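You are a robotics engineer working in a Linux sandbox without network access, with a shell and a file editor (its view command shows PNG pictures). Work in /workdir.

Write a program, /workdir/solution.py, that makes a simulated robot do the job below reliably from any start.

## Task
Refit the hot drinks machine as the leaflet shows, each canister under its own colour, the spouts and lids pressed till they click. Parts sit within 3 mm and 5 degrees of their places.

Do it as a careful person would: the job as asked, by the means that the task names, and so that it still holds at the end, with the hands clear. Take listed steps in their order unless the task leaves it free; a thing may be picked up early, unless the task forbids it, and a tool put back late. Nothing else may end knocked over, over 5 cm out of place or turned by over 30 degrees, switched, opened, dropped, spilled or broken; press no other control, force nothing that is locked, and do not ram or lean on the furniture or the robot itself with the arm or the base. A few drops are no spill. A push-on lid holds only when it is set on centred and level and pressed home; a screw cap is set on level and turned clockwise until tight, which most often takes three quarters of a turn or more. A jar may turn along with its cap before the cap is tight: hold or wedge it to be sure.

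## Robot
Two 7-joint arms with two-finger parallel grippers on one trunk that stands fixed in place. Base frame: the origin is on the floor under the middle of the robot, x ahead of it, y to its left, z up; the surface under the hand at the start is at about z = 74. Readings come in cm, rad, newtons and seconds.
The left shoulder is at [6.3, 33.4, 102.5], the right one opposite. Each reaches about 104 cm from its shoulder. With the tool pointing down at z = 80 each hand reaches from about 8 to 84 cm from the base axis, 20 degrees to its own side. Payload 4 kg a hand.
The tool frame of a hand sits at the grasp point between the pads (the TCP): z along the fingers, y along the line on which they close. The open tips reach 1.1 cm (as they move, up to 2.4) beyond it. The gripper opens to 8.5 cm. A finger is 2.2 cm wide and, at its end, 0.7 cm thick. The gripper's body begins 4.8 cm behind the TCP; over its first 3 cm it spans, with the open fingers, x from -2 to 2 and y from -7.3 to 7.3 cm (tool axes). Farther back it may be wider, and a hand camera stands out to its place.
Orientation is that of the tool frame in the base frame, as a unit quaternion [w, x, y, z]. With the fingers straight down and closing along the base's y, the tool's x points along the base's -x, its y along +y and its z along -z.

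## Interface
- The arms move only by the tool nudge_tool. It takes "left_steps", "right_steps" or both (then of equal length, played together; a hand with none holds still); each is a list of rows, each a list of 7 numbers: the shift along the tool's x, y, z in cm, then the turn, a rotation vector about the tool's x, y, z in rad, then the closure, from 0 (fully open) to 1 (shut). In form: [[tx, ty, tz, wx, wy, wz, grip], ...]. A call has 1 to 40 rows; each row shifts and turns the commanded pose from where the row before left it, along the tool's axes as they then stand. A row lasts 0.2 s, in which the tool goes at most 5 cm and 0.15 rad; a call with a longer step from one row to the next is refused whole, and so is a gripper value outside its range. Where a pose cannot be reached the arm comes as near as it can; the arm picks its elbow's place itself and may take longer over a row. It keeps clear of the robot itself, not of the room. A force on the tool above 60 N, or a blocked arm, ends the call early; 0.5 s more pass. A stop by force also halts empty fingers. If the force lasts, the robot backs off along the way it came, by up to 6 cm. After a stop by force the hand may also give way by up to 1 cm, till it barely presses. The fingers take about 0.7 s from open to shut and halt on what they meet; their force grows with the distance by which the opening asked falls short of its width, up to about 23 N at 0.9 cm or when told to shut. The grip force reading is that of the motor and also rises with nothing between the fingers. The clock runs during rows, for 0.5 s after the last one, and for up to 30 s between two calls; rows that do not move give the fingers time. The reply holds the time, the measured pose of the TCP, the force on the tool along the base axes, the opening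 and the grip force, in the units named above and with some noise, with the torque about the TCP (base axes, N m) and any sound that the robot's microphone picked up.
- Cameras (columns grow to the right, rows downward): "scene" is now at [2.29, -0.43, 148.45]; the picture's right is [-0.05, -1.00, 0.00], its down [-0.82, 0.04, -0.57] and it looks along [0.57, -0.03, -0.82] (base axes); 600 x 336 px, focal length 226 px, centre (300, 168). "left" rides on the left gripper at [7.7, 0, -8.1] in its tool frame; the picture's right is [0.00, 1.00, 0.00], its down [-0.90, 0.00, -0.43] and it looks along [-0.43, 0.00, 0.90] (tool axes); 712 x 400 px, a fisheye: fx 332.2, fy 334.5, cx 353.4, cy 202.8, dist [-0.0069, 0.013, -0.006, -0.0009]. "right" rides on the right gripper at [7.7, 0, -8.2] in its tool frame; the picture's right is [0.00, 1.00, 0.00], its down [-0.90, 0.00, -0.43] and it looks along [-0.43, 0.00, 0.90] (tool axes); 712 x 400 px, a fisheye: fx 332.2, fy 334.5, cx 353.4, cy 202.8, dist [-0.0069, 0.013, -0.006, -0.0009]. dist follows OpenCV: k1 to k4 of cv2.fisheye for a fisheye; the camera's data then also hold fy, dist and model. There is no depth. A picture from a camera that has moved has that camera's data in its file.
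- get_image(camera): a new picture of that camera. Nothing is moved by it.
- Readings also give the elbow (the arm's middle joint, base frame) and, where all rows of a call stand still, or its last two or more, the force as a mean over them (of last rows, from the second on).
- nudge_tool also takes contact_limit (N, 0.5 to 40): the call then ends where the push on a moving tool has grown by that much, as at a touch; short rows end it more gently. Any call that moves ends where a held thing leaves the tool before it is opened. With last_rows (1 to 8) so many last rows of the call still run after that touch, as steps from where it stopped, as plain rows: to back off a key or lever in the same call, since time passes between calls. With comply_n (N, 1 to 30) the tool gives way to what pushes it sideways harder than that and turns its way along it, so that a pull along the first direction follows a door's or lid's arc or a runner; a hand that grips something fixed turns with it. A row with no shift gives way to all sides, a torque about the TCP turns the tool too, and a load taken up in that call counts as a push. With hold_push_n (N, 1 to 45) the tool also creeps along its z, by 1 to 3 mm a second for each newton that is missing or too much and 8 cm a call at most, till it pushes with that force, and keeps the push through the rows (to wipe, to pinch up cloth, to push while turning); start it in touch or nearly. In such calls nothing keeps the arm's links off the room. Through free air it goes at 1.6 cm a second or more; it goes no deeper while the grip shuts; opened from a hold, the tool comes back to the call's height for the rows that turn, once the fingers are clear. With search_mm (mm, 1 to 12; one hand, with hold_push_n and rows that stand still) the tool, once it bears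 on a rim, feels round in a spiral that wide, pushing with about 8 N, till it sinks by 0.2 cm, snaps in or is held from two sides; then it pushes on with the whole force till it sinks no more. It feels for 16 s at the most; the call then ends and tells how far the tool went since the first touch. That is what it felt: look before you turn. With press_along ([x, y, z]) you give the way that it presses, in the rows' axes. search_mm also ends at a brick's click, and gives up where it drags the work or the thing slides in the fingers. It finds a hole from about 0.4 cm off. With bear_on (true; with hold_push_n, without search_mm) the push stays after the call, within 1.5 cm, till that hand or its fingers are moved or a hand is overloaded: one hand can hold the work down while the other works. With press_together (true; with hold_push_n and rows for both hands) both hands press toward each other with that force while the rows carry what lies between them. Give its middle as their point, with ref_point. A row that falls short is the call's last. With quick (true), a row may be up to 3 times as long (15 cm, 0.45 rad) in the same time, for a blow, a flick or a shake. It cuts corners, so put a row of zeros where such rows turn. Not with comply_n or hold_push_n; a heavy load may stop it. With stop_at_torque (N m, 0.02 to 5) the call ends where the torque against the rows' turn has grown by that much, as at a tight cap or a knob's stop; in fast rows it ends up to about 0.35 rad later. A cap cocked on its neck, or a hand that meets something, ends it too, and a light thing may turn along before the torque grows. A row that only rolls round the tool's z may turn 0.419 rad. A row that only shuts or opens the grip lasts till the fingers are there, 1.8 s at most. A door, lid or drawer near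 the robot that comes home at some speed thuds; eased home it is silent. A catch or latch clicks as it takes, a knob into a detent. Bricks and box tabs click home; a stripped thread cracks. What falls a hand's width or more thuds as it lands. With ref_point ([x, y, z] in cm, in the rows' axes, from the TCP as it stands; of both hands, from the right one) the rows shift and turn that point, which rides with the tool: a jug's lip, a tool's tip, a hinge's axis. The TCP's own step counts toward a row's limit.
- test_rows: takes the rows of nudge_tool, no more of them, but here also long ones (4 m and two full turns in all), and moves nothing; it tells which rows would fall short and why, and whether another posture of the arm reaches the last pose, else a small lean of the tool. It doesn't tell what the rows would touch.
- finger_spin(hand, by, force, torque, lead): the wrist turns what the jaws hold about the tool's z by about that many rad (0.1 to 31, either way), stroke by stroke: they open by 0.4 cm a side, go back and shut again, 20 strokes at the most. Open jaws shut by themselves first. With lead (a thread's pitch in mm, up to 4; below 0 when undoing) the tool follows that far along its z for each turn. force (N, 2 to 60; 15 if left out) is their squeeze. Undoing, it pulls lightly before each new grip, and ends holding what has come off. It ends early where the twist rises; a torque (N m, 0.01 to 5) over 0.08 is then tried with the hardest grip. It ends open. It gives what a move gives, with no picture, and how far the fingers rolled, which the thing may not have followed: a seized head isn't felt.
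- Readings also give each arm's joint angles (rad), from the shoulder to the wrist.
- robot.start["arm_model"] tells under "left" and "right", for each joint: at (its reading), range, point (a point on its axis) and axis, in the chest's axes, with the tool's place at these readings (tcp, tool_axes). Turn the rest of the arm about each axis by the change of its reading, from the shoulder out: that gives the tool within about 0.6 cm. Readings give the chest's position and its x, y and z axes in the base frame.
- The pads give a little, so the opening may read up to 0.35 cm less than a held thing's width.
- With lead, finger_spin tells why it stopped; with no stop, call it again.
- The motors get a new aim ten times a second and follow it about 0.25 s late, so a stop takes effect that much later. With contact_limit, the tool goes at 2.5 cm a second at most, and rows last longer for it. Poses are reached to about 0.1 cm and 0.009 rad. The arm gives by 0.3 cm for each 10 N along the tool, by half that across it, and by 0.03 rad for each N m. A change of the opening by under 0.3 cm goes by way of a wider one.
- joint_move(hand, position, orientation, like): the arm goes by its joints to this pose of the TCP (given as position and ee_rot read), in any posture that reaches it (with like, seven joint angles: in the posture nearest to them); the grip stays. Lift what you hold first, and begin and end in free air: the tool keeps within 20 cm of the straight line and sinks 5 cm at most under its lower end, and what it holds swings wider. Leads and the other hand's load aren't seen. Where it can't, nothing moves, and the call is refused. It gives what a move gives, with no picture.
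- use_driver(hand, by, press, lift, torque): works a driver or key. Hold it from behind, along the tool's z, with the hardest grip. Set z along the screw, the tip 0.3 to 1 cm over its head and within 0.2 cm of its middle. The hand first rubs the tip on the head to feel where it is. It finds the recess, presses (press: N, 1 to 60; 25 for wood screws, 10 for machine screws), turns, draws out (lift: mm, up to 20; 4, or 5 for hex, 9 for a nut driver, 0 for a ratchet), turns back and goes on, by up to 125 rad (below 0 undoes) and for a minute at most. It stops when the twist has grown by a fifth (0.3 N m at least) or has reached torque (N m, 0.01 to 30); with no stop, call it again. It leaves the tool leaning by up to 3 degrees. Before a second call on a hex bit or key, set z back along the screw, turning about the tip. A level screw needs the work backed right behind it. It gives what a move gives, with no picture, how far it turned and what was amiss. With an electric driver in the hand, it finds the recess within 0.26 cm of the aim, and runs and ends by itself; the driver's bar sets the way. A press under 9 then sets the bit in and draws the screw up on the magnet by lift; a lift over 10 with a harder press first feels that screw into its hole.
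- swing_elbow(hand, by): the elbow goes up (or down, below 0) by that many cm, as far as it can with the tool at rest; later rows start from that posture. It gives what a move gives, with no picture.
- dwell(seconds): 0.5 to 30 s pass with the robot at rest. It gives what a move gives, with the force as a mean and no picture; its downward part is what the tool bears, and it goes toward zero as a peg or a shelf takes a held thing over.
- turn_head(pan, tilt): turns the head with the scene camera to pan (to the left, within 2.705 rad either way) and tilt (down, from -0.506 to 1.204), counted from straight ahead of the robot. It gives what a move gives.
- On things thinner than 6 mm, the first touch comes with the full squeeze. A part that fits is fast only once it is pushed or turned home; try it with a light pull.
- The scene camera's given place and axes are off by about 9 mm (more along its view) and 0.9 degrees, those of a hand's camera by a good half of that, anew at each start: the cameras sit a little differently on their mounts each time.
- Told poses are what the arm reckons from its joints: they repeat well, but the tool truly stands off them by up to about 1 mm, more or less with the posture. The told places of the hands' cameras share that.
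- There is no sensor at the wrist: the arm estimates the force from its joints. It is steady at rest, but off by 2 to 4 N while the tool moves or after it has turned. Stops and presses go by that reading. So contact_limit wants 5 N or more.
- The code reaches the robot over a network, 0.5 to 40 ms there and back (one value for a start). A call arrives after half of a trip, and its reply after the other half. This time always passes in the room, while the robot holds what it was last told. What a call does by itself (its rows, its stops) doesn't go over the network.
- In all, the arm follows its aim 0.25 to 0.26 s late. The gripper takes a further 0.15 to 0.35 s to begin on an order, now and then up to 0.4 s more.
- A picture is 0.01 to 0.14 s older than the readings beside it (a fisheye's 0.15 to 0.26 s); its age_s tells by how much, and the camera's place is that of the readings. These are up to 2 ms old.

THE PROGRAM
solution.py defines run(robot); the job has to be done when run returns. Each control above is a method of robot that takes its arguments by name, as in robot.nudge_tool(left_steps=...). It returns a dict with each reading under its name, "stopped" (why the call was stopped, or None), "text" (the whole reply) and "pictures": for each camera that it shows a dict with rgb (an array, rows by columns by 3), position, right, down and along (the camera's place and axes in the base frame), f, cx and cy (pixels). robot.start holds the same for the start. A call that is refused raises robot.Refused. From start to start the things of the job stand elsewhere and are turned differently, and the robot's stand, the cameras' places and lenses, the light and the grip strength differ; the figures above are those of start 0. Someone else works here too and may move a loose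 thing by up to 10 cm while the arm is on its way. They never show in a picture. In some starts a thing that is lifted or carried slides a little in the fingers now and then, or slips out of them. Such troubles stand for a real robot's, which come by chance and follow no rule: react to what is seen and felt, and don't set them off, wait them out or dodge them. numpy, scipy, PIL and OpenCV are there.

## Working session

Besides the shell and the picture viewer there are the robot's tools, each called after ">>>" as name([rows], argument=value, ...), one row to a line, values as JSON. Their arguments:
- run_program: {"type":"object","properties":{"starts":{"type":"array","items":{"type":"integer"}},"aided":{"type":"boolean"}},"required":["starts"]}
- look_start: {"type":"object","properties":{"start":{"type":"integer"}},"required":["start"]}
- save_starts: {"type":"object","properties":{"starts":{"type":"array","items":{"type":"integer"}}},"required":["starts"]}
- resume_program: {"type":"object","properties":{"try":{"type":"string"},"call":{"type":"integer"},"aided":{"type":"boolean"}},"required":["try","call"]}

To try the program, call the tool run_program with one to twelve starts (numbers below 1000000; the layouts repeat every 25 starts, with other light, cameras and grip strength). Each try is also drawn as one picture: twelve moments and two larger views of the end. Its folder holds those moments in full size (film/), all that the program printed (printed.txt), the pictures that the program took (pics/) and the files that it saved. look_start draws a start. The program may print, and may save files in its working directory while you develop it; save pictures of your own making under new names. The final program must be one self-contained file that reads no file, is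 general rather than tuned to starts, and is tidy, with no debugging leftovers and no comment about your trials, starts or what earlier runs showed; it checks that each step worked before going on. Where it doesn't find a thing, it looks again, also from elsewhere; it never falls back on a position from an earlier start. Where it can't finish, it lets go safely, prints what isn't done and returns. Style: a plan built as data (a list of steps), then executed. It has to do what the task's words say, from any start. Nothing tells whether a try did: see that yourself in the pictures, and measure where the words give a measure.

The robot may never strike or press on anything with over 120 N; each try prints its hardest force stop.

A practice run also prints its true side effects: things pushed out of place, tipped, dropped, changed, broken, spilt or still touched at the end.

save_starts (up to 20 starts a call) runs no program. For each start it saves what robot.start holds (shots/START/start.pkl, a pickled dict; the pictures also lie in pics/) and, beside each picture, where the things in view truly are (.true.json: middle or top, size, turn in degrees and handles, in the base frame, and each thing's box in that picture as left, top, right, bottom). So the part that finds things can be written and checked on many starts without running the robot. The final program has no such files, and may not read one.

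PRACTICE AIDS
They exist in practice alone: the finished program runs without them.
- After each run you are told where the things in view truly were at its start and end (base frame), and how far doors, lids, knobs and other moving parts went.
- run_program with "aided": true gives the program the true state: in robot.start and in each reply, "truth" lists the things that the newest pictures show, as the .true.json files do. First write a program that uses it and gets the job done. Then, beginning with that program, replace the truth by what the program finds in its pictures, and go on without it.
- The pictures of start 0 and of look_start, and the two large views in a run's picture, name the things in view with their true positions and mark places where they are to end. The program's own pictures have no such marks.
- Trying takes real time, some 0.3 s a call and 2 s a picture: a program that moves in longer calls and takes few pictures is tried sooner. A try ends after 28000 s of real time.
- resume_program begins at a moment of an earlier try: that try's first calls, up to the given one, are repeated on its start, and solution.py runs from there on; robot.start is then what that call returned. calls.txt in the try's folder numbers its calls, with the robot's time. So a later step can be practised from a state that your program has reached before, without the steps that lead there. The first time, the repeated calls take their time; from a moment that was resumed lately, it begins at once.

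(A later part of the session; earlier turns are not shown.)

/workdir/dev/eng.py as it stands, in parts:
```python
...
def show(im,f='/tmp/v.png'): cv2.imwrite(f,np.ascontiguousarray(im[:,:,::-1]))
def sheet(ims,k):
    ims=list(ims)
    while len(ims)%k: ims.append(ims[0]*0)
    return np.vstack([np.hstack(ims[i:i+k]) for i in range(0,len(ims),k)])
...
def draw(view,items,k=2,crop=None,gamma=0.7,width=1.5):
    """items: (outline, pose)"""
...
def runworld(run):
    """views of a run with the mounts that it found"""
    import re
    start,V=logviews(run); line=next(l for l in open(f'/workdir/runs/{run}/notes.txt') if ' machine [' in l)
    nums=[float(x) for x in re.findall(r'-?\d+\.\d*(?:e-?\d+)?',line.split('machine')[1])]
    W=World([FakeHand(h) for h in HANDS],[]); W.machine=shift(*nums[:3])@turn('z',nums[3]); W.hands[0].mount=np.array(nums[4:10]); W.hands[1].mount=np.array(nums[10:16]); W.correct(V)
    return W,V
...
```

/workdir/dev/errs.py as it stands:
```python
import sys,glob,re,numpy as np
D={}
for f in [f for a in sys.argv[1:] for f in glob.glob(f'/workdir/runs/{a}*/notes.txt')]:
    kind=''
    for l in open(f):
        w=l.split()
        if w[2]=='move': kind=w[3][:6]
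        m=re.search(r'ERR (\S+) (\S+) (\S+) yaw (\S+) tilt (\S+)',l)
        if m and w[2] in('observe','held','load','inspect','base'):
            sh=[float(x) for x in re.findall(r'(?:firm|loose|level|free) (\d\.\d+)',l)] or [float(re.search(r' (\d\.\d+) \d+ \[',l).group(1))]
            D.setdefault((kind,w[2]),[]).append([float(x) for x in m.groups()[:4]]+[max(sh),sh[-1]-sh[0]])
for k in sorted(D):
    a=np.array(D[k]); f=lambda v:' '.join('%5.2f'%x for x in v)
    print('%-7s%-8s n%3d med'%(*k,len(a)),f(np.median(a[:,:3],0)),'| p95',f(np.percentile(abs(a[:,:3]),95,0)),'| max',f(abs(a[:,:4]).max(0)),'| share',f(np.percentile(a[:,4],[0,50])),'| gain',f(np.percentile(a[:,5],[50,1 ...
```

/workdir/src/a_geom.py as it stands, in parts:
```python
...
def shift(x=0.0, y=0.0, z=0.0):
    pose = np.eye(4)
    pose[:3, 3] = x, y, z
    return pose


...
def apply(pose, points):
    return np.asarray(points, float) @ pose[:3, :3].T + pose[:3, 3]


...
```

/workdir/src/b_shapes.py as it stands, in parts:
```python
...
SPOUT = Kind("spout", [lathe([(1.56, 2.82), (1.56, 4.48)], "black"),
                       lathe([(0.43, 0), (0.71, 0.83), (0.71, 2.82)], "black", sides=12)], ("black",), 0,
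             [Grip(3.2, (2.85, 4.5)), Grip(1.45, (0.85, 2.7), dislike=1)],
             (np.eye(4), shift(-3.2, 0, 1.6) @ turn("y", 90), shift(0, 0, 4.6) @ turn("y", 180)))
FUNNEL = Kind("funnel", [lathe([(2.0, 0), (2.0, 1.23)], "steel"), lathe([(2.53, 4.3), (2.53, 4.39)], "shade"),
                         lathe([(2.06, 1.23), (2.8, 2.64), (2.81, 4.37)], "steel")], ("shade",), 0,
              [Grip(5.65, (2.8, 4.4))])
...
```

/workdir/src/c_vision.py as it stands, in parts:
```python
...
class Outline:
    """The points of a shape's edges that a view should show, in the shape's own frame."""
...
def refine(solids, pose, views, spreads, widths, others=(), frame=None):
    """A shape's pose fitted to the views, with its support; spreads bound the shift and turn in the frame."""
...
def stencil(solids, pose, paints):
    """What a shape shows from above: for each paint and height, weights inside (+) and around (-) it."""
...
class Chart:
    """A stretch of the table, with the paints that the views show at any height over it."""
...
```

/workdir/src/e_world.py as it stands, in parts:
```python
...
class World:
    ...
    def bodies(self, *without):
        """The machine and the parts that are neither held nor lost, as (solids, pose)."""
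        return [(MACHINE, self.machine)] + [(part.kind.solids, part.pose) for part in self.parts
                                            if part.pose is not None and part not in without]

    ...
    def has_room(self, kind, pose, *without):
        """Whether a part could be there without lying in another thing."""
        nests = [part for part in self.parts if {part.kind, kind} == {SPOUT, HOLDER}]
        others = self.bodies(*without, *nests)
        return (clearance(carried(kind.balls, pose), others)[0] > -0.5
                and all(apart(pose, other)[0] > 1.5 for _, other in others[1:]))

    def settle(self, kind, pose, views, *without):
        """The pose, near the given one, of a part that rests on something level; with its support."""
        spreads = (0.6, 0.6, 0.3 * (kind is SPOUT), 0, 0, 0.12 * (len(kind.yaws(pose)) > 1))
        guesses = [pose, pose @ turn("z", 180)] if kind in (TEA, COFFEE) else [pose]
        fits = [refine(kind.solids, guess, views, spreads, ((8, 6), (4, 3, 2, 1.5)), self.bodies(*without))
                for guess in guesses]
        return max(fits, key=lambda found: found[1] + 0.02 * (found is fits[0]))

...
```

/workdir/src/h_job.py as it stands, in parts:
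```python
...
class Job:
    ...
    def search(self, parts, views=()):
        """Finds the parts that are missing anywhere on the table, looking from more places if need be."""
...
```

>>> run_program(starts=[25,32,30,43,33,29,31,44], aided=true)

```text
start 25: the program ran to its end; ended at 754 s after 399 calls; force stops 0; side effects: none; picture: runs/014_start25/film.png
truly, at the start (base frame, cm): mixing funnel middle [56.1, -19.3, 76.2], turned -81.0 degrees; steam trap middle [47.0, -14.6, 74.9], turned -129.0 degrees; tea canister middle [63.7, 20.4, 79.2], turned 73.0 degrees; powder chute middle [39.2, 8.8, 76.2], turned 141.0 degrees; mixing funnel middle [56.7, -28.2, 76.2], turned -84.0 degrees; steam trap middle [47.2, -30.9, 74.9], turned -86.0 degrees; coffee canister middle [46.9, 16.7, 79.2], turned 92.0 degrees; powder chute middle [52.6, 30.1, 76.2], turned -3.0 degrees; drip tray middle [37.2, -23.9, 75.3], turned -88.0 degrees; drip grille middle [36.8, -4.3, 75.0], turned 91.0 degrees; whipper spout middle [66.8, -37.8, 76.3], turned 114.0 degrees; canister lid middle [40.1, 27.9, 75.2], turned -16.0 degrees; whipper spout middle [47.1, -38.9, 76.3], turned -94.0 degrees; canister lid middle [77.2, 34.3, 75.2], turned 82.0 degrees
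truly, at the end (base frame, cm): mixing funnel middle [51.8, 4.4, 89.6], turned -70.0 degrees; steam trap middle [51.7, -4.4, 92.1], turned 127.0 degrees; tea canister middle [60.6, 4.4, 98.8], turned -90.0 degrees; powder chute middle [52.8, -4.3, 94.5], turned -91.0 degrees; mixing funnel middle [51.8, -4.4, 89.6], turned -53.0 degrees; steam trap middle [51.8, 4.3, 92.1], turned -116.0 degrees; coffee canister middle [60.6, -4.4, 98.8], turned -90.0 degrees; powder chute middle [53.0, 4.4, 94.5], turned -88.0 degrees; drip tray middle [49.7, 0.1, 76.5], turned 90.0 degrees; drip grille middle [49.8, 0.0, 78.1], turned 90.0 degrees; canister lid middle [61.9, 4.4, 104.8], turned 90.0 degrees; canister lid middle [61.9, -4.4, 104.8], turned 90.0 degrees; peanut bar middle [41.5, -58.5, 74.8], turned 5.0 degrees; snack box left front ear middle [38.1, -76.5, 74.1], turned to -0.0 degrees (shut 90.0, open 0.0); snack box left inner wall middle [48.0, -68.3, 74.1], turned to 0.0 degrees (shut 90.0, open 0.0); snack box left wall top middle [48.0, -72.0, 74.1], turned to 0.0 degrees (shut 90.0, open 0.0)
truly, parts that move: snack box left front ear turns from 90 (shut) to 0 (open) degrees: -0 at the start, -0 to -0 on the way, -0 at the end; snack box left inner wall turns from 90 (shut) to 0 (open) degrees: 0 at the start, 0 to 0 on the way, 0 at the end; snack box left wall top turns from 90 (shut) to 0 (open) degrees: 0 at the start, 0 to 0 on the way, 0 at the end
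spout: stopped in row 9 (right hand): the held thing left the tool; the commanded pose is now the measured one
lid: the lid doesn't go in
real 1277 s, sim 754 s, calls 399 {'test_rows': 31, 'nudge_tool': 904, 'get_image': 193, 'joint_move': 68}

start 32: the program ran to its end; ended at 940 s after 452 calls; force stops 0; side effects: none; picture: runs/014_start32/film.png
truly, at the start (base frame, cm): mixing funnel middle [29.2, 21.1, 76.2], turned 1.0 degrees; steam trap middle [38.4, 11.7, 74.9], turned 139.0 degrees; tea canister middle [44.8, 55.4, 79.2], turned -68.0 degrees; powder chute middle [46.1, 66.4, 76.2], turned 95.0 degrees; mixing funnel middle [53.9, 0.4, 76.2], turned -48.0 degrees; steam trap middle [43.1, -0.4, 74.9], turned -163.0 degrees; coffee canister middle [70.6, 55.8, 79.2], turned 135.0 degrees; powder chute middle [25.8, 61.3, 76.2], turned -102.0 degrees; drip tray middle [27.6, 6.5, 75.3], turned 86.0 degrees; drip grille middle [29.9, 35.8, 75.0], turned 81.0 degrees; whipper spout middle [50.1, 17.8, 76.3], turned 19.0 degrees; canister lid middle [29.5, 52.4, 75.2], turned -118.0 degrees; whipper spout middle [45.8, 23.3, 76.3], turned 90.0 degrees; canister lid middle [28.9, 72.3, 75.3], turned -134.0 degrees; spout holder middle [55.0, 12.5, 75.7], turned -90.0 degrees; samosa middle [44.9, -23.3, 75.4], turned -70.0 degrees
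truly, at the end (base frame, cm): steam trap middle [41.7, 39.5, 92.1], turned 123.0 degrees; tea canister middle [50.6, 39.4, 98.8], turned -90.0 degrees; powder chute middle [42.9, 39.5, 94.5], turned -90.0 degrees; mixing funnel middle [41.8, 39.4, 89.6], turned -63.0 degrees; steam trap middle [41.7, 30.6, 92.1], turned -133.0 degrees; coffee canister middle [50.6, 30.7, 98.8], turned -90.0 degrees; powder chute middle [42.8, 30.6, 94.5], turned -89.0 degrees; drip tray middle [39.7, 35.1, 76.5], turned -90.0 degrees; drip grille middle [39.8, 35.2, 78.1], turned 90.0 degrees; canister lid middle [51.9, 30.7, 104.8], turned 91.0 degrees; canister lid middle [52.0, 39.4, 104.8], turned 91.0 degrees; snack box right front ear middle [28.1, -68.5, 74.1], turned to -0.0 degrees (shut 90.0, open 0.0); snack box right outer wall middle [38.0, -69.2, 74.1], turned to 0.0 degrees (shut 90.0, open 0.0); snack box front wall middle [28.0, -55.0, 74.1], turned to 0.0 degrees (shut 90.0, open 0.0); snack box right wall top middle [38.0, -73.0, 74.1], turned to 0.0 degrees (shut 90.0, open 0.0); snack box right inner wall middle [38.0, -76.7, 74.1], turned to 0.0 degrees (shut 90.0, open 0.0)
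truly, parts that move: snack box right front ear turns from 90 (shut) to 0 (open) degrees: -0 at the start, -0 to -0 on the way, -0 at the end; snack box right outer wall turns from 90 (shut) to 0 (open) degrees: 0 at the start, 0 to 0 on the way, 0 at the end; snack box back wall turns from 90 (shut) to 0 (open) degrees: -0 at the start, -0 to -0 on the way, -0 at the end; snack box front wall turns from 90 (shut) to 0 (open) degrees: 0 at the start, 0 to 0 on the way, 0 at the end; snack box right back ear turns from 90 (shut) to 0 (open) degrees: 0 at the start, 0 to 0 on the way, 0 at the end; snack box right wall top turns from 90 (shut) to 0 (open) degrees: 0 at the start, 0 to 0 on the way, 0 at the end; snack box right inner wall turns from 90 (shut) to 0 (open) degrees: 0 at the start, 0 to 0 on the way, 0 at the end
grille: the grille can't be set down as it is held
tea canister: the fingers met something at the tea canister
tea canister: the tea canister has been moved
real 1519 s, sim 940 s, calls 452 {'test_rows': 61, 'nudge_tool': 948, 'joint_move': 133, 'get_image': 211}

start 30: the program ran to its end; ended at 898 s after 423 calls; force stops 0; side effects: none; picture: runs/014_start30/film.png
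truly, at the start (base frame, cm): mixing funnel middle [56.4, -22.9, 76.2], turned 86.0 degrees; steam trap middle [47.0, -16.9, 74.9], turned -94.0 degrees; tea canister middle [84.8, 9.3, 79.2], turned 96.0 degrees; powder chute middle [34.8, 21.5, 76.2], turned 10.0 degrees; mixing funnel middle [50.0, -33.8, 76.2], turned -128.0 degrees; steam trap middle [61.6, -35.7, 74.9], turned -4.0 degrees; coffee canister middle [79.1, 31.5, 79.2], turned -96.0 degrees; powder chute middle [33.9, 32.8, 76.2], turned -91.0 degrees; drip tray middle [37.7, -20.5, 75.3], turned -93.0 degrees; drip grille middle [38.4, 0.6, 75.0], turned 108.0 degrees; whipper spout middle [56.4, -15.9, 76.3], turned -58.0 degrees; canister lid middle [59.2, 21.8, 75.2], turned -16.0 degrees; whipper spout middle [65.0, -27.0, 76.9], turned -90.0 degrees; canister lid middle [44.0, 23.4, 75.2], turned 13.0 degrees; spout holder middle [65.0, -22.5, 75.7], turned -90.0 degrees
truly, at the end (base frame, cm): mixing funnel middle [51.8, 4.4, 89.6], turned 102.0 degrees; steam trap middle [51.9, -4.3, 92.1], turned -138.0 degrees; tea canister middle [60.6, 4.4, 98.8], turned -90.0 degrees; powder chute middle [53.1, 4.5, 94.5], turned -90.0 degrees; mixing funnel middle [51.8, -4.3, 89.6], turned -98.0 degrees; steam trap middle [51.9, 4.4, 92.1], turned 26.0 degrees; coffee canister middle [60.7, -4.3, 98.8], turned -90.0 degrees; powder chute middle [53.0, -4.3, 94.5], turned -90.0 degrees; drip tray middle [49.7, 0.1, 76.5], turned 90.0 degrees; drip grille middle [49.8, 0.0, 78.1], turned 90.0 degrees; canister lid middle [62.0, 4.4, 104.8], turned 90.0 degrees; canister lid middle [62.0, -4.3, 104.8], turned -90.0 degrees; peanut bar middle [41.5, -58.5, 74.8], turned 5.0 degrees; snack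 box left front ear middle [38.1, -76.5, 74.1], turned to -0.0 degrees (shut 90.0, open 0.0); snack box left inner wall middle [48.0, -68.3, 74.1], turned to 0.0 degrees (shut 90.0, open 0.0); idli middle [51.2, 66.3, 75.5], turned -90.0 degrees
truly, parts that move: snack box left front ear turns from 90 (shut) to 0 (open) degrees: -0 at the start, -0 to -0 on the way, -0 at the end; snack box left inner wall turns from 90 (shut) to 0 (open) degrees: 0 at the start, 0 to 0 on the way, 0 at the end; snack box left wall top turns from 90 (shut) to 0 (open) degrees: 0 at the start, 0 to 0 on the way, 0 at the end
spout: the spout can't be set down as it is held
real 1447 s, sim 898 s, calls 423 {'joint_move': 112, 'test_rows': 69, 'nudge_tool': 936, 'get_image': 184}

start 43: the program ran to its end; ended at 921 s after 421 calls; force stops 0; side effects: none; picture: runs/014_start43/film.png
truly, at the start (base frame, cm): mixing funnel middle [62.4, 5.6, 76.2], turned -99.0 degrees; steam trap middle [53.1, 6.8, 74.9], turned 124.0 degrees; tea canister middle [83.9, 37.6, 79.2], turned 41.0 degrees; powder chute middle [43.4, 42.9, 76.2], turned -85.0 degrees; mixing funnel middle [70.8, -19.3, 76.2], turned 151.0 degrees; steam trap middle [55.7, -13.4, 74.9], turned -47.0 degrees; coffee canister middle [68.5, 37.4, 79.2], turned 66.0 degrees; powder chute middle [57.3, 46.6, 76.2], turned 98.0 degrees; drip tray middle [42.1, -5.4, 75.3], turned -84.0 degrees; drip grille middle [43.7, 25.2, 75.0], turned -81.0 degrees; whipper spout middle [79.3, 8.2, 76.3], turned 141.0 degrees; canister lid middle [53.8, 37.9, 75.2], turned -88.0 degrees; whipper spout middle [63.4, -2.5, 76.3], turned -100.0 degrees; canister lid middle [56.6, 55.8, 75.2], turned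 -78.0 degrees
truly, at the end (base frame, cm): mixing funnel middle [56.8, 24.4, 89.6], turned -173.0 degrees; steam trap middle [56.8, 15.6, 92.1], turned 64.0 degrees; tea canister middle [65.6, 24.5, 98.8], turned -91.0 degrees; powder chute middle [57.9, 15.5, 94.5], turned -90.0 degrees; mixing funnel middle [56.8, 15.6, 89.6], turned -178.0 degrees; steam trap middle [56.8, 24.4, 92.1], turned -32.0 degrees; coffee canister middle [65.6, 15.6, 98.8], turned -90.0 degrees; powder chute middle [58.0, 24.4, 94.5], turned -90.0 degrees; drip tray middle [54.7, 20.1, 76.5], turned 90.0 degrees; drip grille middle [54.8, 20.1, 78.1], turned -90.0 degrees; canister lid middle [66.9, 15.6, 104.8], turned 90.0 degrees; canister lid middle [67.0, 24.4, 104.8], turned -90.0 degrees; snack box front wall middle [43.0, -70.0, 74.1], turned to 0.0 degrees (shut 90.0, open 0.0); snack box left front ear middle [43.1, -56.5, 74.1], turned to -0.0 degrees (shut 90.0, open 0.0); snack box right front ear middle [43.1, -83.5, 74.1], turned to -0.0 degrees (shut 90.0, open 0.0); snack box middle [53.0, -70.0, 74.1], turned -90.0 degrees
truly, parts that move: snack box front wall turns from 90 (shut) to 0 (open) degrees: 0 at the start, 0 to 0 on the way, 0 at the end; snack box left front ear turns from 90 (shut) to 0 (open) degrees: -0 at the start, -0 to -0 on the way, -0 at the end; snack box right front ear turns from 90 (shut) to 0 (open) degrees: -0 at the start, -0 to -0 on the way, -0 at the end
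spout: no free way for the right hand
real 1479 s, sim 921 s, calls 421 {'test_rows': 51, 'nudge_tool': 963, 'joint_move': 119, 'get_image': 187}

start 33: the program ran to its end; ended at 828 s after 388 calls; force stops 0; side effects: none; picture: runs/014_start33/film.png
truly, at the start (base frame, cm): mixing funnel middle [57.4, -32.3, 76.2], turned 91.0 degrees; steam trap middle [53.9, -18.6, 74.9], turned -86.0 degrees; tea canister middle [73.5, 13.6, 79.2], turned -99.0 degrees; powder chute middle [42.6, 24.7, 76.2], turned 95.0 degrees; mixing funnel middle [62.6, -23.7, 76.2], turned 14.0 degrees; steam trap middle [57.9, -46.4, 74.9], turned 65.0 degrees; coffee canister middle [70.2, 26.1, 79.2], turned 90.0 degrees; powder chute middle [57.5, 28.0, 76.2], turned 90.0 degrees; drip tray middle [42.9, -32.5, 75.3], turned -98.0 degrees; drip grille middle [43.6, -7.4, 75.0], turned 81.0 degrees; whipper spout middle [74.5, -27.1, 75.6], turned -71.0 degrees; canister lid middle [47.8, 8.2, 75.2], turned -53.0 degrees; whipper spout middle [74.6, -32.9, 76.3], turned 89.0 degrees; canister lid middle [55.5, 20.0, 75.2], turned 97.0 degrees
truly, at the end (base frame, cm): mixing funnel middle [56.8, -9.4, 89.6], turned 61.0 degrees; steam trap middle [56.8, -9.4, 92.1], turned -176.0 degrees; tea canister middle [65.6, -0.7, 98.8], turned -90.0 degrees; powder chute middle [58.0, -0.7, 94.5], turned -91.0 degrees; mixing funnel middle [56.8, -0.6, 89.6], turned 28.0 degrees; steam trap middle [56.8, -0.6, 92.1], turned 51.0 degrees; coffee canister middle [65.6, -9.4, 98.8], turned -90.0 degrees; powder chute middle [58.0, -9.4, 94.5], turned -92.0 degrees; drip tray middle [54.7, -4.9, 76.5], turned 90.0 degrees; drip grille middle [54.8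, -5.0, 78.1], turned 90.0 degrees; canister lid middle [66.9, -0.7, 104.8], turned -90.0 degrees; canister lid middle [66.9, -9.4, 104.8], turned 90.0 degrees; peanut bar middle [46.5, -63.5, 74.8], turned 5.0 degrees; snack box left front ear middle [43.1, -81.5, 74.1], turned to -0.0 degrees (shut 90.0, open 0.0); snack box left inner wall middle [53.0, -73.3, 74.1], turned to 0.0 degrees (shut 90.0, open 0.0); idli middle [56.2, 61.3, 75.5], turned -90.0 degrees
truly, parts that move: snack box left front ear turns from 90 (shut) to 0 (open) degrees: -0 at the start, -0 to -0 on the way, -0 at the end; snack box left inner wall turns from 90 (shut) to 0 (open) degrees: 0 at the start, 0 to 0 on the way, 0 at the end
real 1364 s, sim 828 s, calls 388 {'test_rows': 59, 'nudge_tool': 891, 'get_image': 180, 'joint_move': 102}

start 29: the program ran to its end; ended at 922 s after 419 calls; force stops 0; side effects: none; picture: runs/014_start29/film.png
truly, at the start (base frame, cm): mixing funnel middle [64.8, 0.6, 76.2], turned -91.0 degrees; steam trap middle [60.2, -17.9, 74.9], turned -161.0 degrees; tea canister middle [86.2, 36.2, 79.2], turned 180.0 degrees; powder chute middle [60.7, 43.5, 76.2], turned 16.0 degrees; mixing funnel middle [64.0, -9.9, 76.2], turned -90.0 degrees; steam trap middle [57.3, -1.8, 74.9], turned 7.0 degrees; coffee canister middle [70.2, 37.0, 79.2], turned 158.0 degrees; powder chute middle [77.7, 48.7, 76.2], turned 106.0 degrees; drip tray middle [47.5, -10.5, 75.3], turned -89.0 degrees; drip grille middle [50.0, 15.7, 75.0], turned -96.0 degrees; whipper spout middle [75.1, -11.5, 76.8], turned 25.0 degrees; canister lid middle [58.0, 32.2, 75.2], turned -98.0 degrees; whipper spout middle [56.2, -9.3, 76.3], turned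 -32.0 degrees; canister lid middle [49.1, 42.8, 75.2], turned -53.0 degrees
truly, at the end (base frame, cm): mixing funnel middle [61.9, 10.6, 89.6], turned -166.0 degrees; steam trap middle [61.9, 10.6, 92.1], turned -146.0 degrees; tea canister middle [70.6, 19.4, 98.8], turned -90.0 degrees; powder chute middle [63.0, 19.3, 94.5], turned -89.0 degrees; mixing funnel middle [61.8, 19.4, 89.6], turned -44.0 degrees; steam trap middle [61.8, 19.4, 92.1], turned -9.0 degrees; coffee canister middle [70.5, 10.7, 98.8], turned -90.0 degrees; powder chute middle [63.1, 10.6, 94.5], turned -89.0 degrees; drip tray middle [59.7, 15.1, 76.5], turned -90.0 degrees; drip grille middle [59.8, 15.1, 78.1], turned -90.0 degrees; whipper spout middle [61.8, 10.6, 85.9], turned 55.0 degrees; canister lid middle [71.9, 10.7, 104.8], turned -90.0 degrees; whipper spout middle [61.8, 19.4, 85.9], turned 148.0 degrees; canister lid middle [71.9, 19.4, 104.8], turned 90.0 degrees; snack box left front ear middle [48.1, -61.5, 74.1], turned to -0.0 degrees (shut 90.0, open 0.0); snack box front wall middle [48.0, -75.0, 74.1], turned to 0.0 degrees (shut 90.0, open 0.0)
truly, parts that move: snack box left front ear turns from 90 (shut) to 0 (open) degrees: -0 at the start, -0 to -0 on the way, -0 at the end; snack box front wall turns from 90 (shut) to 0 (open) degrees: 0 at the start, 0 to 0 on the way, 0 at the end
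spout: the spout has been moved
tea canister: the tea canister has been moved
tea canister: the tea canister has been moved
real 1493 s, sim 922 s, calls 419 {'test_rows': 92, 'nudge_tool': 916, 'joint_move': 109, 'get_image': 189}

start 31: the program ran to its end; ended at 486 s after 220 calls; force stops 0; side effects: none; picture: runs/014_start31/film.png
truly, at the start (base frame, cm): mixing funnel middle [52.1, -5.0, 76.2], turned -87.0 degrees; steam trap middle [43.6, -7.4, 74.9], turned -77.0 degrees; tea canister middle [60.4, 28.5, 79.2], turned -108.0 degrees; powder chute middle [47.2, 45.2, 76.2], turned 144.0 degrees; mixing funnel middle [42.3, -31.3, 76.2], turned 155.0 degrees; steam trap middle [44.7, -21.0, 74.9], turned 146.0 degrees; coffee canister middle [59.1, 42.1, 79.2], turned 61.0 degrees; powder chute middle [32.8, 42.9, 76.2], turned 133.0 degrees; drip tray middle [33.1, -6.2, 75.3], turned -91.0 degrees; drip grille middle [34.8, 12.2, 75.0], turned -103.0 degrees; whipper spout middle [59.0, -2.6, 76.3], turned 16.0 degrees; canister lid middle [31.3, 30.5, 75.2], turned -163.0 degrees; whipper spout middle [61.0, -26.6, 76.3], turned -145.0 degrees; canister lid middle [44.7, 28.8, 75.2], turned -81.0 degrees; idli middle [46.2, 60.7, 75.5], turned -90.0 degrees; idli middle [54.0, 60.7, 75.5], turned -90.0 degrees
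truly, at the end (base frame, cm): mixing funnel middle [52.1, -5.0, 76.2], turned -87.0 degrees; steam trap middle [43.6, -7.4, 74.9], turned -77.0 degrees; tea canister middle [60.4, 28.5, 79.2], turned -108.0 degrees; powder chute middle [47.2, 45.2, 76.2], turned 144.0 degrees; mixing funnel middle [42.3, -31.3, 76.2], turned 155.0 degrees; steam trap middle [44.7, -21.0, 74.9], turned 146.0 degrees; coffee canister middle [59.1, 42.1, 79.2], turned 61.0 degrees; powder chute middle [32.8, 42.9, 76.2], turned 133.0 degrees; drip tray middle [44.7, 10.1, 76.5], turned -90.0 degrees; drip grille middle [44.8, 10.0, 78.1], turned -90.0 degrees; canister lid middle [31.3, 30.5, 75.2], turned -163.0 degrees; whipper spout middle [46.8, 14.4, 85.9], turned -115.0 degrees; canister lid middle [44.7, 28.8, 75.2], turned -81.0 degrees; snack box left front ear middle [33.1, -66.5, 74.1], turned to -0.0 degrees (shut 90.0, open 0.0); snack box front wall middle [33.0, -80.0, 74.1], turned to 0.0 degrees (shut 90.0, open 0.0); snack box left outer wall middle [43.0, -65.7, 74.1], turned to 0.0 degrees (shut 90.0, open 0.0)
truly, parts that move: snack box left front ear turns from 90 (shut) to 0 (open) degrees: -0 at the start, -0 to -0 on the way, -0 at the end; snack box front wall turns from 90 (shut) to 0 (open) degrees: 0 at the start, 0 to 0 on the way, 0 at the end; snack box left outer wall turns from 90 (shut) to 0 (open) degrees: 0 at the start, 0 to 0 on the way, 0 at the end
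not done: spout
real 806 s, sim 486 s, calls 220 {'test_rows': 101, 'nudge_tool': 375, 'get_image': 103, 'joint_move': 80}

start 44: the program ran to its end; ended at 352 s after 176 calls; force stops 0; side effects: none; picture: runs/014_start44/film.png
truly, at the start (base frame, cm): mixing funnel middle [48.0, 0.1, 76.2], turned -89.0 degrees; steam trap middle [52.7, -18.0, 74.9], turned -90.0 degrees; tea canister middle [76.8, 15.2, 79.2], turned -91.0 degrees; powder chute middle [44.7, 10.1, 76.2], turned 168.0 degrees; mixing funnel middle [55.0, -40.8, 76.2], turned -153.0 degrees; steam trap middle [54.7, -27.4, 74.9], turned -42.0 degrees; coffee canister middle [69.0, 31.4, 79.2], turned -54.0 degrees; powder chute middle [62.5, 16.8, 76.2], turned 4.0 degrees; drip tray middle [42.8, -27.7, 75.3], turned -81.0 degrees; drip grille middle [39.7, -4.3, 75.0], turned -89.0 degrees; whipper spout middle [54.9, -11.7, 76.3], turned -165.0 degrees; canister lid middle [49.5, 20.3, 75.2], turned -65.0 degrees; whipper spout middle [60.8, -15.1, 76.3], turned -114.0 degrees; canister lid middle [54.7, 31.7, 75.2], turned 110.0 degrees
truly, at the end (base frame, cm): mixing funnel middle [48.0, 0.1, 76.2], turned -90.0 degrees; steam trap middle [52.7, -18.0, 74.9], turned -90.0 degrees; tea canister middle [76.8, 15.2, 79.2], turned -91.0 degrees; powder chute middle [44.7, 10.1, 76.2], turned 168.0 degrees; mixing funnel middle [55.0, -40.8, 76.2], turned -153.0 degrees; steam trap middle [54.7, -27.4, 74.9], turned -42.0 degrees; coffee canister middle [69.0, 31.4, 79.2], turned -54.0 degrees; powder chute middle [62.5, 16.8, 76.2], turned 4.0 degrees; drip tray middle [50.1, -0.1, 79.7], turned 90.0 degrees; drip grille middle [39.7, -4.3, 75.0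], turned -89.0 degrees; whipper spout middle [54.9, -11.7, 76.3], turned -165.0 degrees; canister lid middle [49.5, 20.3, 75.2], turned -65.0 degrees; whipper spout middle [60.8, -15.1, 76.3], turned -114.0 degrees; canister lid middle [54.7, 31.7, 75.2], turned 110.0 degrees; snack box left front ear middle [43.1, -76.5, 74.1], turned to -0.0 degrees (shut 90.0, open 0.0); peanut bar middle [46.5, -58.5, 74.8], turned 5.0 degrees
truly, parts that move: snack box left front ear turns from 90 (shut) to 0 (open) degrees: -0 at the start, -0 to -0 on the way, -0 at the end
drip tray: the drip tray doesn't go in
not done: drip tray
real 614 s, sim 352 s, calls 176 {'test_rows': 84, 'nudge_tool': 267, 'get_image': 92, 'joint_move': 42}
```

```bash
cd /workdir; dev/py verdict.py 014; dev/py errs.py 014
```

```text
014_start25 seated 14 [] moves 16 felt 1 slid 5 real 1277 s, sim 754 s, calls 399 
       261 #131 TROUBLE stopped in row 9 (right hand): the held thing left the tool; the commanded pose is now the measured one
       660 #350 TROUBLE the lid doesn't go in
014_start29 seated 14 [] moves 18 felt 1 slid 1 real 1493 s, sim 922 s, calls 419 
       293 #135 moved? spout 0.45 42 [ 75.1 -11.4  74.5] False
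       293 #135 TROUBLE the spout has been moved
       617 #280 TROUBLE the tea canister has been moved
       680 #301 TROUBLE the tea canister has been moved
014_start30 seated 14 [] moves 16 felt 1 slid 1 real 1447 s, sim 898 s, calls 423 
       296 #138 TROUBLE the spout can't be set down as it is held
014_start31 seated 3 [] moves 3 felt 0 slid 0 real 806 s, sim 486 s, calls 220 
014_start32 seated 14 [] moves 18 felt 0 slid 0 real 1519 s, sim 940 s, calls 452 
       358 #153 TROUBLE the grille can't be set down as it is held
       719 #334 TROUBLE the fingers met something at the tea canister
       728 #337 moved? tea canister 0.14 193 [46.2 55.7 74. ] True
       728 #337 TROUBLE the tea canister has been moved
014_start33 seated 14 [] moves 16 felt 1 slid 0 real 1364 s, sim 828 s, calls 388 
014_start43 seated 14 [] moves 18 felt 0 slid 0 real 1479 s, sim 921 s, calls 421 
       317 #142 TROUBLE no free way for the right hand
       378 #173 moved? spout 0.04 43 [44.4 -2.8 74.1] True
014_start44 seated 0 [] moves 1 felt 0 slid 1 real 614 s, sim 352 s, calls 176 
       218 #105 TROUBLE the drip tray doesn't go in
chute  base     n 24 med  0.03  0.00  0.02 | p95  0.11  0.11  0.07 | max  0.12  0.12  0.07  0.00 | share  0.61  0.84 | gain  0.00  0.00
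chute  held     n 12 med -0.12  0.03  0.02 | p95  0.21  0.16  0.07 | max  0.27  0.19  0.07  1.00 | share  0.74  0.83 | gain  0.00  0.00
chute  inspect  n 12 med -0.05 -0.01  0.02 | p95  0.13  0.11  0.07 | max  0.15  0.11  0.07  2.00 | share  0.83  0.86 | gain  0.00  0.06
chute  load     n 24 med  0.01  0.00  0.02 | p95  0.19  0.09  0.10 | max  0.22  0.11  0.12  2.00 | share  0.68  0.78 | gain  0.04  0.32
chute  observe  n 12 med -0.11  0.03  0.02 | p95  0.24  0.20  0.07 | max  0.26  0.23  0.07  1.00 | share  0.87  0.90 | gain  0.00  0.00
coffee held     n  8 med -0.04 -0.01  0.06 | p95  0.17  0.19  0.09 | max  0.19  0.23  0.10  1.00 | share  0.73  0.83 | gain  0.00  0.00
coffee inspect  n  6 med -0.06  0.01  0.07 | p95  0.14  0.13  0.10 | max  0.14  0.14  0.10  0.00 | share  0.84  0.87 | gain  0.01  0.10
coffee load     n 14 med -0.07  0.04  0.02 | p95  0.10  0.20  0.11 | max  0.11  0.23  0.12  1.00 | share  0.84  0.90 | gain  0.02  0.07
coffee observe  n 10 med -0.04  0.00  0.07 | p95  0.19  0.23  0.10 | max  0.19  0.25  0.10  1.00 | share  0.76  0.83 | gain  0.00  0.00
drip   held     n  8 med -0.02  0.09  0.01 | p95  0.12  0.22  0.10 | max  0.13  0.23  0.12  1.00 | share  0.64  0.76 | gain  0.00  0.00
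drip   inspect  n  7 med -0.04 -0.01  0.01 | p95  0.21  0.14  0.06 | max  0.23  0.15  0.06  1.00 | share  0.89  0.92 | gain  0.15  0.16
drip   load     n 23 med  0.00  0.09 -0.09 | p95  0.12  0.18  0.23 | max  0.15  0.19  0.24  1.00 | share  0.70  0.82 | gain  0.02  0.28
drip   observe  n  8 med -0.01  0.10  0.01 | p95  0.17  0.26  0.10 | max  0.17  0.27  0.12  0.00 | share  0.74  0.79 | gain  0.00  0.00
funnel base     n 24 med -0.04  0.04  0.02 | p95  0.15  0.05  0.07 | max  0.16  0.05  0.07  0.00 | share  0.35  0.71 | gain  0.00  0.00
funnel held     n 12 med -0.01 -0.01  0.02 | p95  0.13  0.11  0.07 | max  0.13  0.11  0.07  0.00 | share  0.69  0.80 | gain  0.00  0.00
funnel inspect  n 12 med -0.06  0.01  0.02 | p95  0.09  0.07  0.07 | max  0.10  0.08  0.07  0.00 | share  0.73  0.94 | gain  0.01  0.08
funnel load     n 24 med -0.03  0.00 -0.04 | p95  0.08  0.07  0.10 | max  0.09  0.10  0.10  0.00 | share  0.78  0.86 | gain  0.01  0.07
funnel observe  n 12 med -0.03 -0.01  0.02 | p95  0.09  0.11  0.07 | max  0.11  0.12  0.07  0.00 | share  0.78  0.85 | gain  0.00  0.00
grille held     n  9 med -0.02  0.02  0.01 | p95  0.36  0.14  0.06 | max  0.41  0.16  0.07  1.00 | share  0.71  0.81 | gain  0.00  0.00
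grille inspect  n  7 med -0.13  0.01  0.01 | p95  0.22  0.21  0.11 | max  0.24  0.25  0.13  1.00 | share  0.65  0.66 | gain  0.05  0.18
grille load     n 19 med  0.00  0.06 -0.02 | p95  0.29  0.13  0.09 | max  0.43  0.14  0.11  1.00 | share  0.73  0.79 | gain  0.00  0.36
grille observe  n 11 med -0.01  0.06  0.01 | p95  0.23  0.12  0.06 | max  0.25  0.13  0.07  1.00 | share  0.71  0.83 | gain  0.00  0.00
lid    base     n 28 med -0.07  0.03  0.07 | p95  0.17  0.15  0.10 | max  0.17  0.16  0.10  1.00 | share  0.00  0.56 | gain  0.00  0.00
lid    held     n 13 med -0.08  0.04 -0.02 | p95  0.27  0.14  0.11 | max  0.28  0.15  0.12  1.00 | share  0.73  0.82 | gain  0.00  0.00
lid    inspect  n 12 med  0.01  0.02 -0.03 | p95  0.24  0.11  0.12 | max  0.25  0.12  0.12  1.00 | share  0.78  0.86 | gain  0.01  0.05
lid    load     n 36 med -0.02 -0.01  0.07 | p95  0.19  0.19  0.78 | max  0.22  0.27  1.04  1.00 | share  0.66  0.76 | gain  0.04  0.47
lid    observe  n 14 med -0.08  0.02  0.06 | p95  0.22  0.13  0.10 | max  0.23  0.15  0.10  1.00 | share  0.86  0.91 | gain  0.00  0.00
spout  held     n 18 med  0.04 -0.01 -0.02 | p95  0.24  0.16  0.21 | max  0.33  0.24  0.29  0.00 | share  0.39  0.77 | gain  0.00  0.00
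spout  inspect  n 13 med -0.03  0.03  0.01 | p95  0.13  0.06  0.07 | max  0.16  0.06  0.07  0.00 | share  0.78  0.84 | gain -0.01  0.03
spout  load     n 37 med  0.00 -0.02  0.01 | p95  0.22  0.11  0.33 | max  0.38  0.23  0.33  0.00 | share  0.59  0.74 | gain  0.00  0.46
spout  observe  n 23 med  0.01 -0.02  0.02 | p95  0.25  0.30  0.28 | max  1.30  1.71  0.74  0.00 | share  0.04  0.81 | gain  0.00  0.00
steam  base     n 24 med -0.08  0.01  0.02 | p95  0.12  0.08  0.07 | max  0.12  0.08  0.07  0.00 | share  0.69  0.88 | gain  0.00  0.00
steam  held     n 12 med  0.01  0.01  0.02 | p95  0.20  0.10  0.07 | max  0.22  0.11  0.07  0.00 | share  0.64  0.82 | gain  0.00  0.00
steam  inspect  n 12 med  0.03  0.01  0.02 | p95  0.10  0.07  0.07 | max  0.10  0.08  0.07  0.00 | share  0.86  0.91 | gain  0.00  0.01
steam  load     n 24 med -0.01  0.01 -0.02 | p95  0.11  0.09  0.10 | max  0.14  0.10  0.10  0.00 | share  0.80  0.85 | gain  0.01  0.09
steam  observe  n 12 med  0.04 -0.01  0.02 | p95  0.16  0.15  0.07 | max  0.18  0.16  0.07  0.00 | share  0.81  0.85 | gain  0.00  0.00
tea    held     n  9 med -0.07  0.02  0.08 | p95  0.18  1.68  0.10 | max  0.22  2.66  0.10 179.00 | share  0.68  0.81 | gain  0.00  0.00
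tea    inspect  n  6 med -0.04  0.01  0.07 | p95  0.10  0.10  0.10 | max  0.11  0.10  0.10  1.00 | share  0.85  0.88 | gain  0.04  0.10
tea    load     n 16 med  0.01  0.03  0.07 | p95  0.78  0.11  0.19 | max  2.74  0.14  0.23 179.00 | share  0.75  0.88 | gain  0.03  0.19
tea    observe  n 16 med -0.08  0.01  0.08 | p95  3.49  3.04  0.10 | max  5.49  3.71  0.10 180.00 | share  0.14  0.79 | gain  0.00  0.00
```

```bash
cd /workdir; grep -v "calibrate\|posture\|found" runs/014_start44/notes.txt | sed -n '12,75p' | cut -c1-190; echo; tail -25 runs/014_start31/notes.txt | cut -c1-170; grep found runs/014_start31/notes.txt | grep spout
```

```text
  44 #33 travel right 15 [0.12 0.49] None
  44 #34 machine [56.804  0.014 73.885] 0.09431049615480981 [array([-0.152, -0.32 ,  0.149, -0.006, -0.005,  0.004]), array([0.268, 0.462, 0.351, 0.009, 0.004, 0.002])]
  78 #36 travel right 14 [0.07 0.34] None
  85 #39 travel left 16 [0.24 0.29] None
  87 #42 travel left 4 [0.03 0.27] None
 102 #45 travel left 37 [0.12 0.25] None
 105 #48 travel left 10 [0.05 0.38] None
 117 #52 travel left 3 [0.08 0.36] None
 121 #55 travel left 14 [0.05 0.2 ] None
 129 #58 travel right 16 [0.12 0.35] None
 147 #61 travel right 4 [0.09 0.37] None
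 155 #64 travel right 37 [0.12 0.52] None
 162 #67 travel right 10 [0.15 0.24] None
 167 #71 travel right 4 [0.17 0.19] None
 167 #72 move drip tray right True 1.5 -80/0 90/0 0.3 2.3 2.3
 180 #75 travel right 13 [0.16 0.33] None
 180 #76 observe drip tray 0.79 172 [ 0.06  0.2   0.    0.    0.   -0.  ] ERR 0.06 0.19 -0.12 yaw 0 tilt 0
 184 #78 close 0.83 142 [-0.02 -0.01  0.    0.    0.    0.  ] ERR 0.05 0.18 -0.12 yaw 0 tilt 0
 185 #79 grip right drip tray 0.26 [ 0.7 -1.5 -0.4]
 185 #80 held 0.75 105 [ 0.03  0.04  0.   -0.    0.   -0.  ] ERR -0.00 0.19 -0.12 yaw -0 tilt 0
 197 #83 travel right 27 [0.07 0.27] None
 197 #84 register 0.85 99 [-0.045 -0.034 -0.043 -0.002  0.001 -0.001]
 197 #84 load drip tray 97 firm 0.58 [ 0.   -0.05  0.01 -0.   -0.01 -0.01] loose 0.86 [-0.31 -0.1  -0.16 -0.02 -0.05 -0.01] ERR 0.02 0.10 -0.05 yaw -0 tilt 8
 197 #84 slid
 200 #87 travel right 1 [0.17 0.67] None
 200 #88 register 0.83 96 [-0.05  -0.034 -0.062 -0.002  0.001 -0.001]
 200 #88 load drip tray 98 firm 0.87 [-0.   -0.02 -0.   -0.   -0.    0.  ] loose 0.83 [-0.01 -0.04 -0.07 -0.01 -0.    0.  ] ERR 0.04 0.09 -0.07 yaw 1 tilt 10
 205 #92 travel right 1 [0.18 0.11] None
 205 #93 register 0.8 95 [-0.069 -0.047 -0.136 -0.002  0.002 -0.001]
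 205 #93 load drip tray 101 firm 0.86 [-0.  0.  0. -0. -0.  0.] loose 0.89 [ 0.04 -0.02  0.06 -0.01  0.02 -0.  ] ERR 0.00 0.14 -0.24 yaw -0 tilt 9
 210 #97 travel right 1 [0.13 0.23] None
 210 #98 register 0.82 96 [-0.054 -0.013 -0.037 -0.001  0.001 -0.001]
 210 #98 load drip tray 99 firm 0.82 [ 0.   -0.01  0.01 -0.   -0.01  0.  ] loose 0.87 [ 0.05 -0.02  0.1  -0.01  0.01 -0.  ] ERR -0.01 0.14 -0.21 yaw -0 tilt 9
 214 #102 travel right 1 [0.16 0.42] None
 214 #103 register 0.81 97 [-0.045 -0.032 -0.055 -0.001  0.001 -0.001]
 214 #103 load drip tray 99 firm 0.88 [ 0.    0.01  0.01 -0.   -0.    0.  ] loose 0.88 [ 0.05 -0.    0.04 -0.01  0.   -0.  ] ERR 0.03 0.08 -0.21 yaw 0 tilt 9
 218 #105 TROUBLE the drip tray doesn't go in
 219 #107 load drip tray 90 firm 0.89 [ 0.01 -0.01  0.01 -0.    0.    0.  ] loose 0.90 [ 0.06 -0.01  0.06 -0.    0.01 -0.  ] ERR 0.11 0.19 -0.21 yaw 0 tilt 10
 221 #109 load drip tray 94 firm 0.90 [ 0.01 -0.    0.01 -0.    0.    0.  ] loose 0.90 [ 0.06 -0.01  0.04 -0.    0.01 -0.  ] ERR 0.12 0.17 -0.22 yaw 0 tilt 10
 224 #111 load drip tray 95 firm 0.90 [ 0.01 -0.    0.01 -0.    0.    0.  ] loose 0.88 [ 0.05 -0.    0.03  0.    0.   -0.  ] ERR 0.12 0.16 -0.23 yaw 0 tilt 10
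 238 #119 travel right 20 [0.34 0.2 ] None
 242 #121 travel left 12 [0.07 0.18] None
 248 #125 travel left 13 [0.06 0.36] None
 254 #128 travel left 15 [0.18 0.3 ] None
 260 #132 travel left 15 [0.04 0.16] None
 264 #135 travel left 4 [0.09 0.13] None
 273 #138 travel left 37 [0.16 0.27] None
 280 #142 travel left 10 [0.22 0.27] None
 283 #145 travel left 4 [0.06 0.27] None
 290 #148 travel left 14 [0.22 0.23] None
 298 #151 travel right 12 [0.15 0.26] None
 306 #154 travel right 37 [0.07 0.35] None
 314 #157 travel right 15 [0.07 0.6 ] None
 318 #160 travel right 15 [0.1  0.34] None
 325 #163 travel right 4 [0.08 0.34] None
 333 #166 travel right 37 [0.19 0.47] None
 342 #170 travel right 10 [0.1  0.29] None
 344 #173 travel right 4 [0.1  0.36] None
 352 #176 travel right 14 [0.16 0.18] None

 366 #163 travel left 26 [0.1  0.29] None
 370 #166 travel left 13 [0.03 0.21] None
 370 #167 posture [-0.19   0.377 -0.684  1.178  0.237  1.663  1.136] [ 0.234  0.307  0.001  1.194 -0.     1.641  1.341]
 378 #170 travel left 13 [0.05 0.26] None
 382 #173 travel left 13 [0.04 0.2 ] None
 382 #174 posture [ 0.279  0.808  0.6    0.796 -0.419  1.628 -1.436] [ 0.069  0.778  0.004  0.782  0.     1.582 -1.64 ]
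 390 #177 travel left 10 [0.03 0.11] None
 399 #180 travel left 37 [0.1  0.23] None
 399 #181 posture [-0.108  0.555 -1.133  1.936  0.586  1.037  1.857] [ 0.675  0.298 -0.001  1.959  0.001  0.887  2.467]
 409 #184 travel left 10 [0.13 0.44] None
 411 #187 travel left 5 [0.15 0.12] None
 418 #190 travel left 12 [0.16 0.44] None
 418 #190 posture [-0.265  0.26   0.956  1.48  -0.209  1.511  2.499] [-0.983  0.2   -0.     1.457  0.002  1.484  2.264]
 426 #193 travel right 15 [0.06 0.28] None
 426 #194 posture [-0.091  0.246 -0.782  1.613  0.178  1.353  2.426] [ 0.525  0.167 -0.     1.635  0.002  1.337  2.613]
 432 #197 travel right 13 [0.13 0.2 ] None
 441 #200 travel right 13 [0.09 0.5 ] None
 445 #203 travel right 13 [0.05 0.34] None
 445 #204 posture [ 0.483  0.969  0.698  0.457 -0.576  1.808 -1.756] [ 0.341  0.945  0.005  0.443 -0.006  1.758 -1.908]
 454 #207 travel right 6 [0.06 0.23] None
 463 #210 travel right 37 [0.1  0.23] None
 463 #211 posture [ 0.424  0.876 -1.124  1.431  0.798  1.326  1.548] [ 0.984  0.595  0.001  1.459 -0.     1.084  2.157]
 474 #214 travel right 10 [0.15 0.17] None
 476 #217 travel right 6 [0.1  0.35] None
 486 #220 travel right 15 [0.18 0.19] None
  56 #38 found spout [ 61.08 -26.68  73.88] 0 1.0 0.98 417
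  56 #38 found spout holder [ 60.11 -12.55  73.95] 0 1.0 0.94 591
```

```bash
cd /workdir; grep found runs/014_start44/notes.txt | cut -c1-100; cat > /tmp/t1.py <<'E'
from eng import *
ims=[]
for run,kind,xy in (('014_start44',FUNNEL,(48.0,0.1)),('014_start31',SPOUT,(59.0,-2.6))):
    W,V=runworld(run); V=V[:24]; pose=shift(*xy,W.table); row=[]
    for i,v in enumerate(V):
        p,s,c=refine(kind.solids,pose,[v],(.3,.3,0,0,0,0),((4,3,2,1.5),),W.bodies())
        if c>15:
            print(run,i,round(s,2),c,np.round(p[:2,3]-xy,2)); row.append(cv2.putText(draw(v,[(Outline(kind.solids,p,v,W.bodies()),p)],k=4,crop=230).copy(),str(i),(3,20),0,.6,(0,0,255),2))
    ims+=(row+[row[0]*0]*12)[:12]
    print('all',W.settle(kind,pose,V[:12])[1:],W.settle(kind,pose,V)[1:],W.has_room(kind,pose))
    ch=Chart(V[:12],*np.c_[apply(W.machine,(8,-3,0))[:2]-(36,52),apply(W.machine,(8,-3,0))[:2]+(36,52)],W.table,W.bodies())
    print([(round(float(s),2),np.round(p[:2,3],1)) for s,p in ch.search(stencil(kind.solids,np.eye(4),kind.paints),[0],12)])
show(sheet(ims,6))
E
rm -f /tmp/v.png; dev/py /tmp/t1.py
```

```text
  44 #34 found spout holder [ 70.09 -22.49  73.88] 0 1.0 0.94 636
  44 #34 found spout [ 60.79 -15.05  73.93] 0 1.0 0.94 272
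  44 #34 found chute [62.52 15.65 73.88] 94 1.0 0.93 480
  44 #34 found drip tray [ 42.83 -27.71  73.88] 9 1.0 0.92 1691
  44 #34 found chute [44.88 11.13 73.88] -102 1.0 0.92 601
  44 #34 found steam trap [ 52.71 -17.97  73.88] 0 1.0 0.91 643
  44 #34 found steam trap [ 54.73 -27.33  73.88] 0 1.0 0.91 691
  44 #34 found lid [49.4  20.2  73.88] 25 1.0 0.87 699
  44 #34 found coffee canister [70.02 32.24 73.88] 36 1.0 0.87 1786
  44 #34 found tea canister [78.08 15.13 73.88] -1 1.0 0.86 1192
  44 #34 found lid [54.62 31.6  73.88] 20 1.0 0.86 808
  44 #34 found grille [39.67 -4.36 73.88] 2 1.0 0.78 850
  44 #34 found funnel [ 55.03 -40.82  73.88] 0 1.0 0.77 740
 129 #59 found spout [ 44.76 -35.12  75.33] 174 0.0 0.78 122
014_start44 0 0.73 97 [-0.06 -0.04]
014_start44 1 0.77 111 [-0.05  0.07]
014_start44 2 0.77 105 [-0.06 -0.05]
014_start44 3 0.94 114 [-0.12 -0.06]
014_start44 4 0.9 103 [-0.07  0.  ]
014_start44 5 0.75 79 [-0.1  -0.05]
014_start44 7 0.74 104 [-0.03  0.07]
014_start44 8 0.95 111 [0.01 0.02]
014_start44 9 0.88 94 [-0.01  0.02]
014_start44 10 0.62 73 [-0.1   0.12]
014_start44 12 0.79 35 [-0.03 -0.08]
014_start44 13 0.78 96 [-0.1  -0.04]
014_start44 14 0.93 112 [-0.14 -0.03]
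014_start44 15 0.82 90 [-0.06 -0.07]
014_start44 18 0.77 100 [-0.    0.06]
014_start44 19 0.94 114 [-0.01  0.04]
014_start44 20 0.85 91 [-0.08  0.11]
all (np.float64(0.82807355855256), 992) (np.float64(0.8356487108233899), 1629) True
[(0.66, array([ 55.2, -41.4])), (0.43, array([51.6, 46.6])), (0.4, array([98., 47.])), (0.37, array([85.6, -8.2])), (0.36, array([98.4, -7.4])), (0.35, array([58.4, 46.2])), (0.34, array([54. , -5.4])), (0.33, array([46. , 19.4])), (0.31, array([74.8, 46.2])), (0.3, array([65.6, 46.2])), (0.29, array([ 98.4, -49. ])), (0.29, array([ 98.4, -10.6]))]
014_start31 1 0.78 44 [-0.   -0.05]
014_start31 4 0.76 48 [-0.06 -0.02]
014_start31 7 0.89 46 [ 0.02 -0.06]
014_start31 10 0.77 17 [-0.01 -0.04]
014_start31 11 0.69 42 [-0.02 -0.03]
014_start31 17 0.7 43 [-0.03 -0.06]
014_start31 18 0.84 43 [-0.01 -0.08]
014_start31 20 0.85 46 [ 0.01 -0.01]
014_start31 21 0.74 44 [-0.    0.02]
014_start31 22 0.12 21 [-0.06  0.02]
all (np.float64(0.8622693798854798), 204) (np.float64(0.8279265468398361), 401) True
[(0.67, array([ 61.2, -26.6])), (0.63, array([73.2, 17.8])), (0.56, array([ 20. , -27.4])), (0.53, array([68.8, -1.4])), (0.53, array([24. , 44.2])), (0.51, array([20., 41.])), (0.51, array([68.8, 21. ])), (0.5, array([ 71.2, -20.6])), (0.49, array([ 70. , -38.6])), (0.46, array([50. , 18.6])), (0.46, array([ 69.2, -34.6])), (0.44, array([20.,  7.]))]
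```

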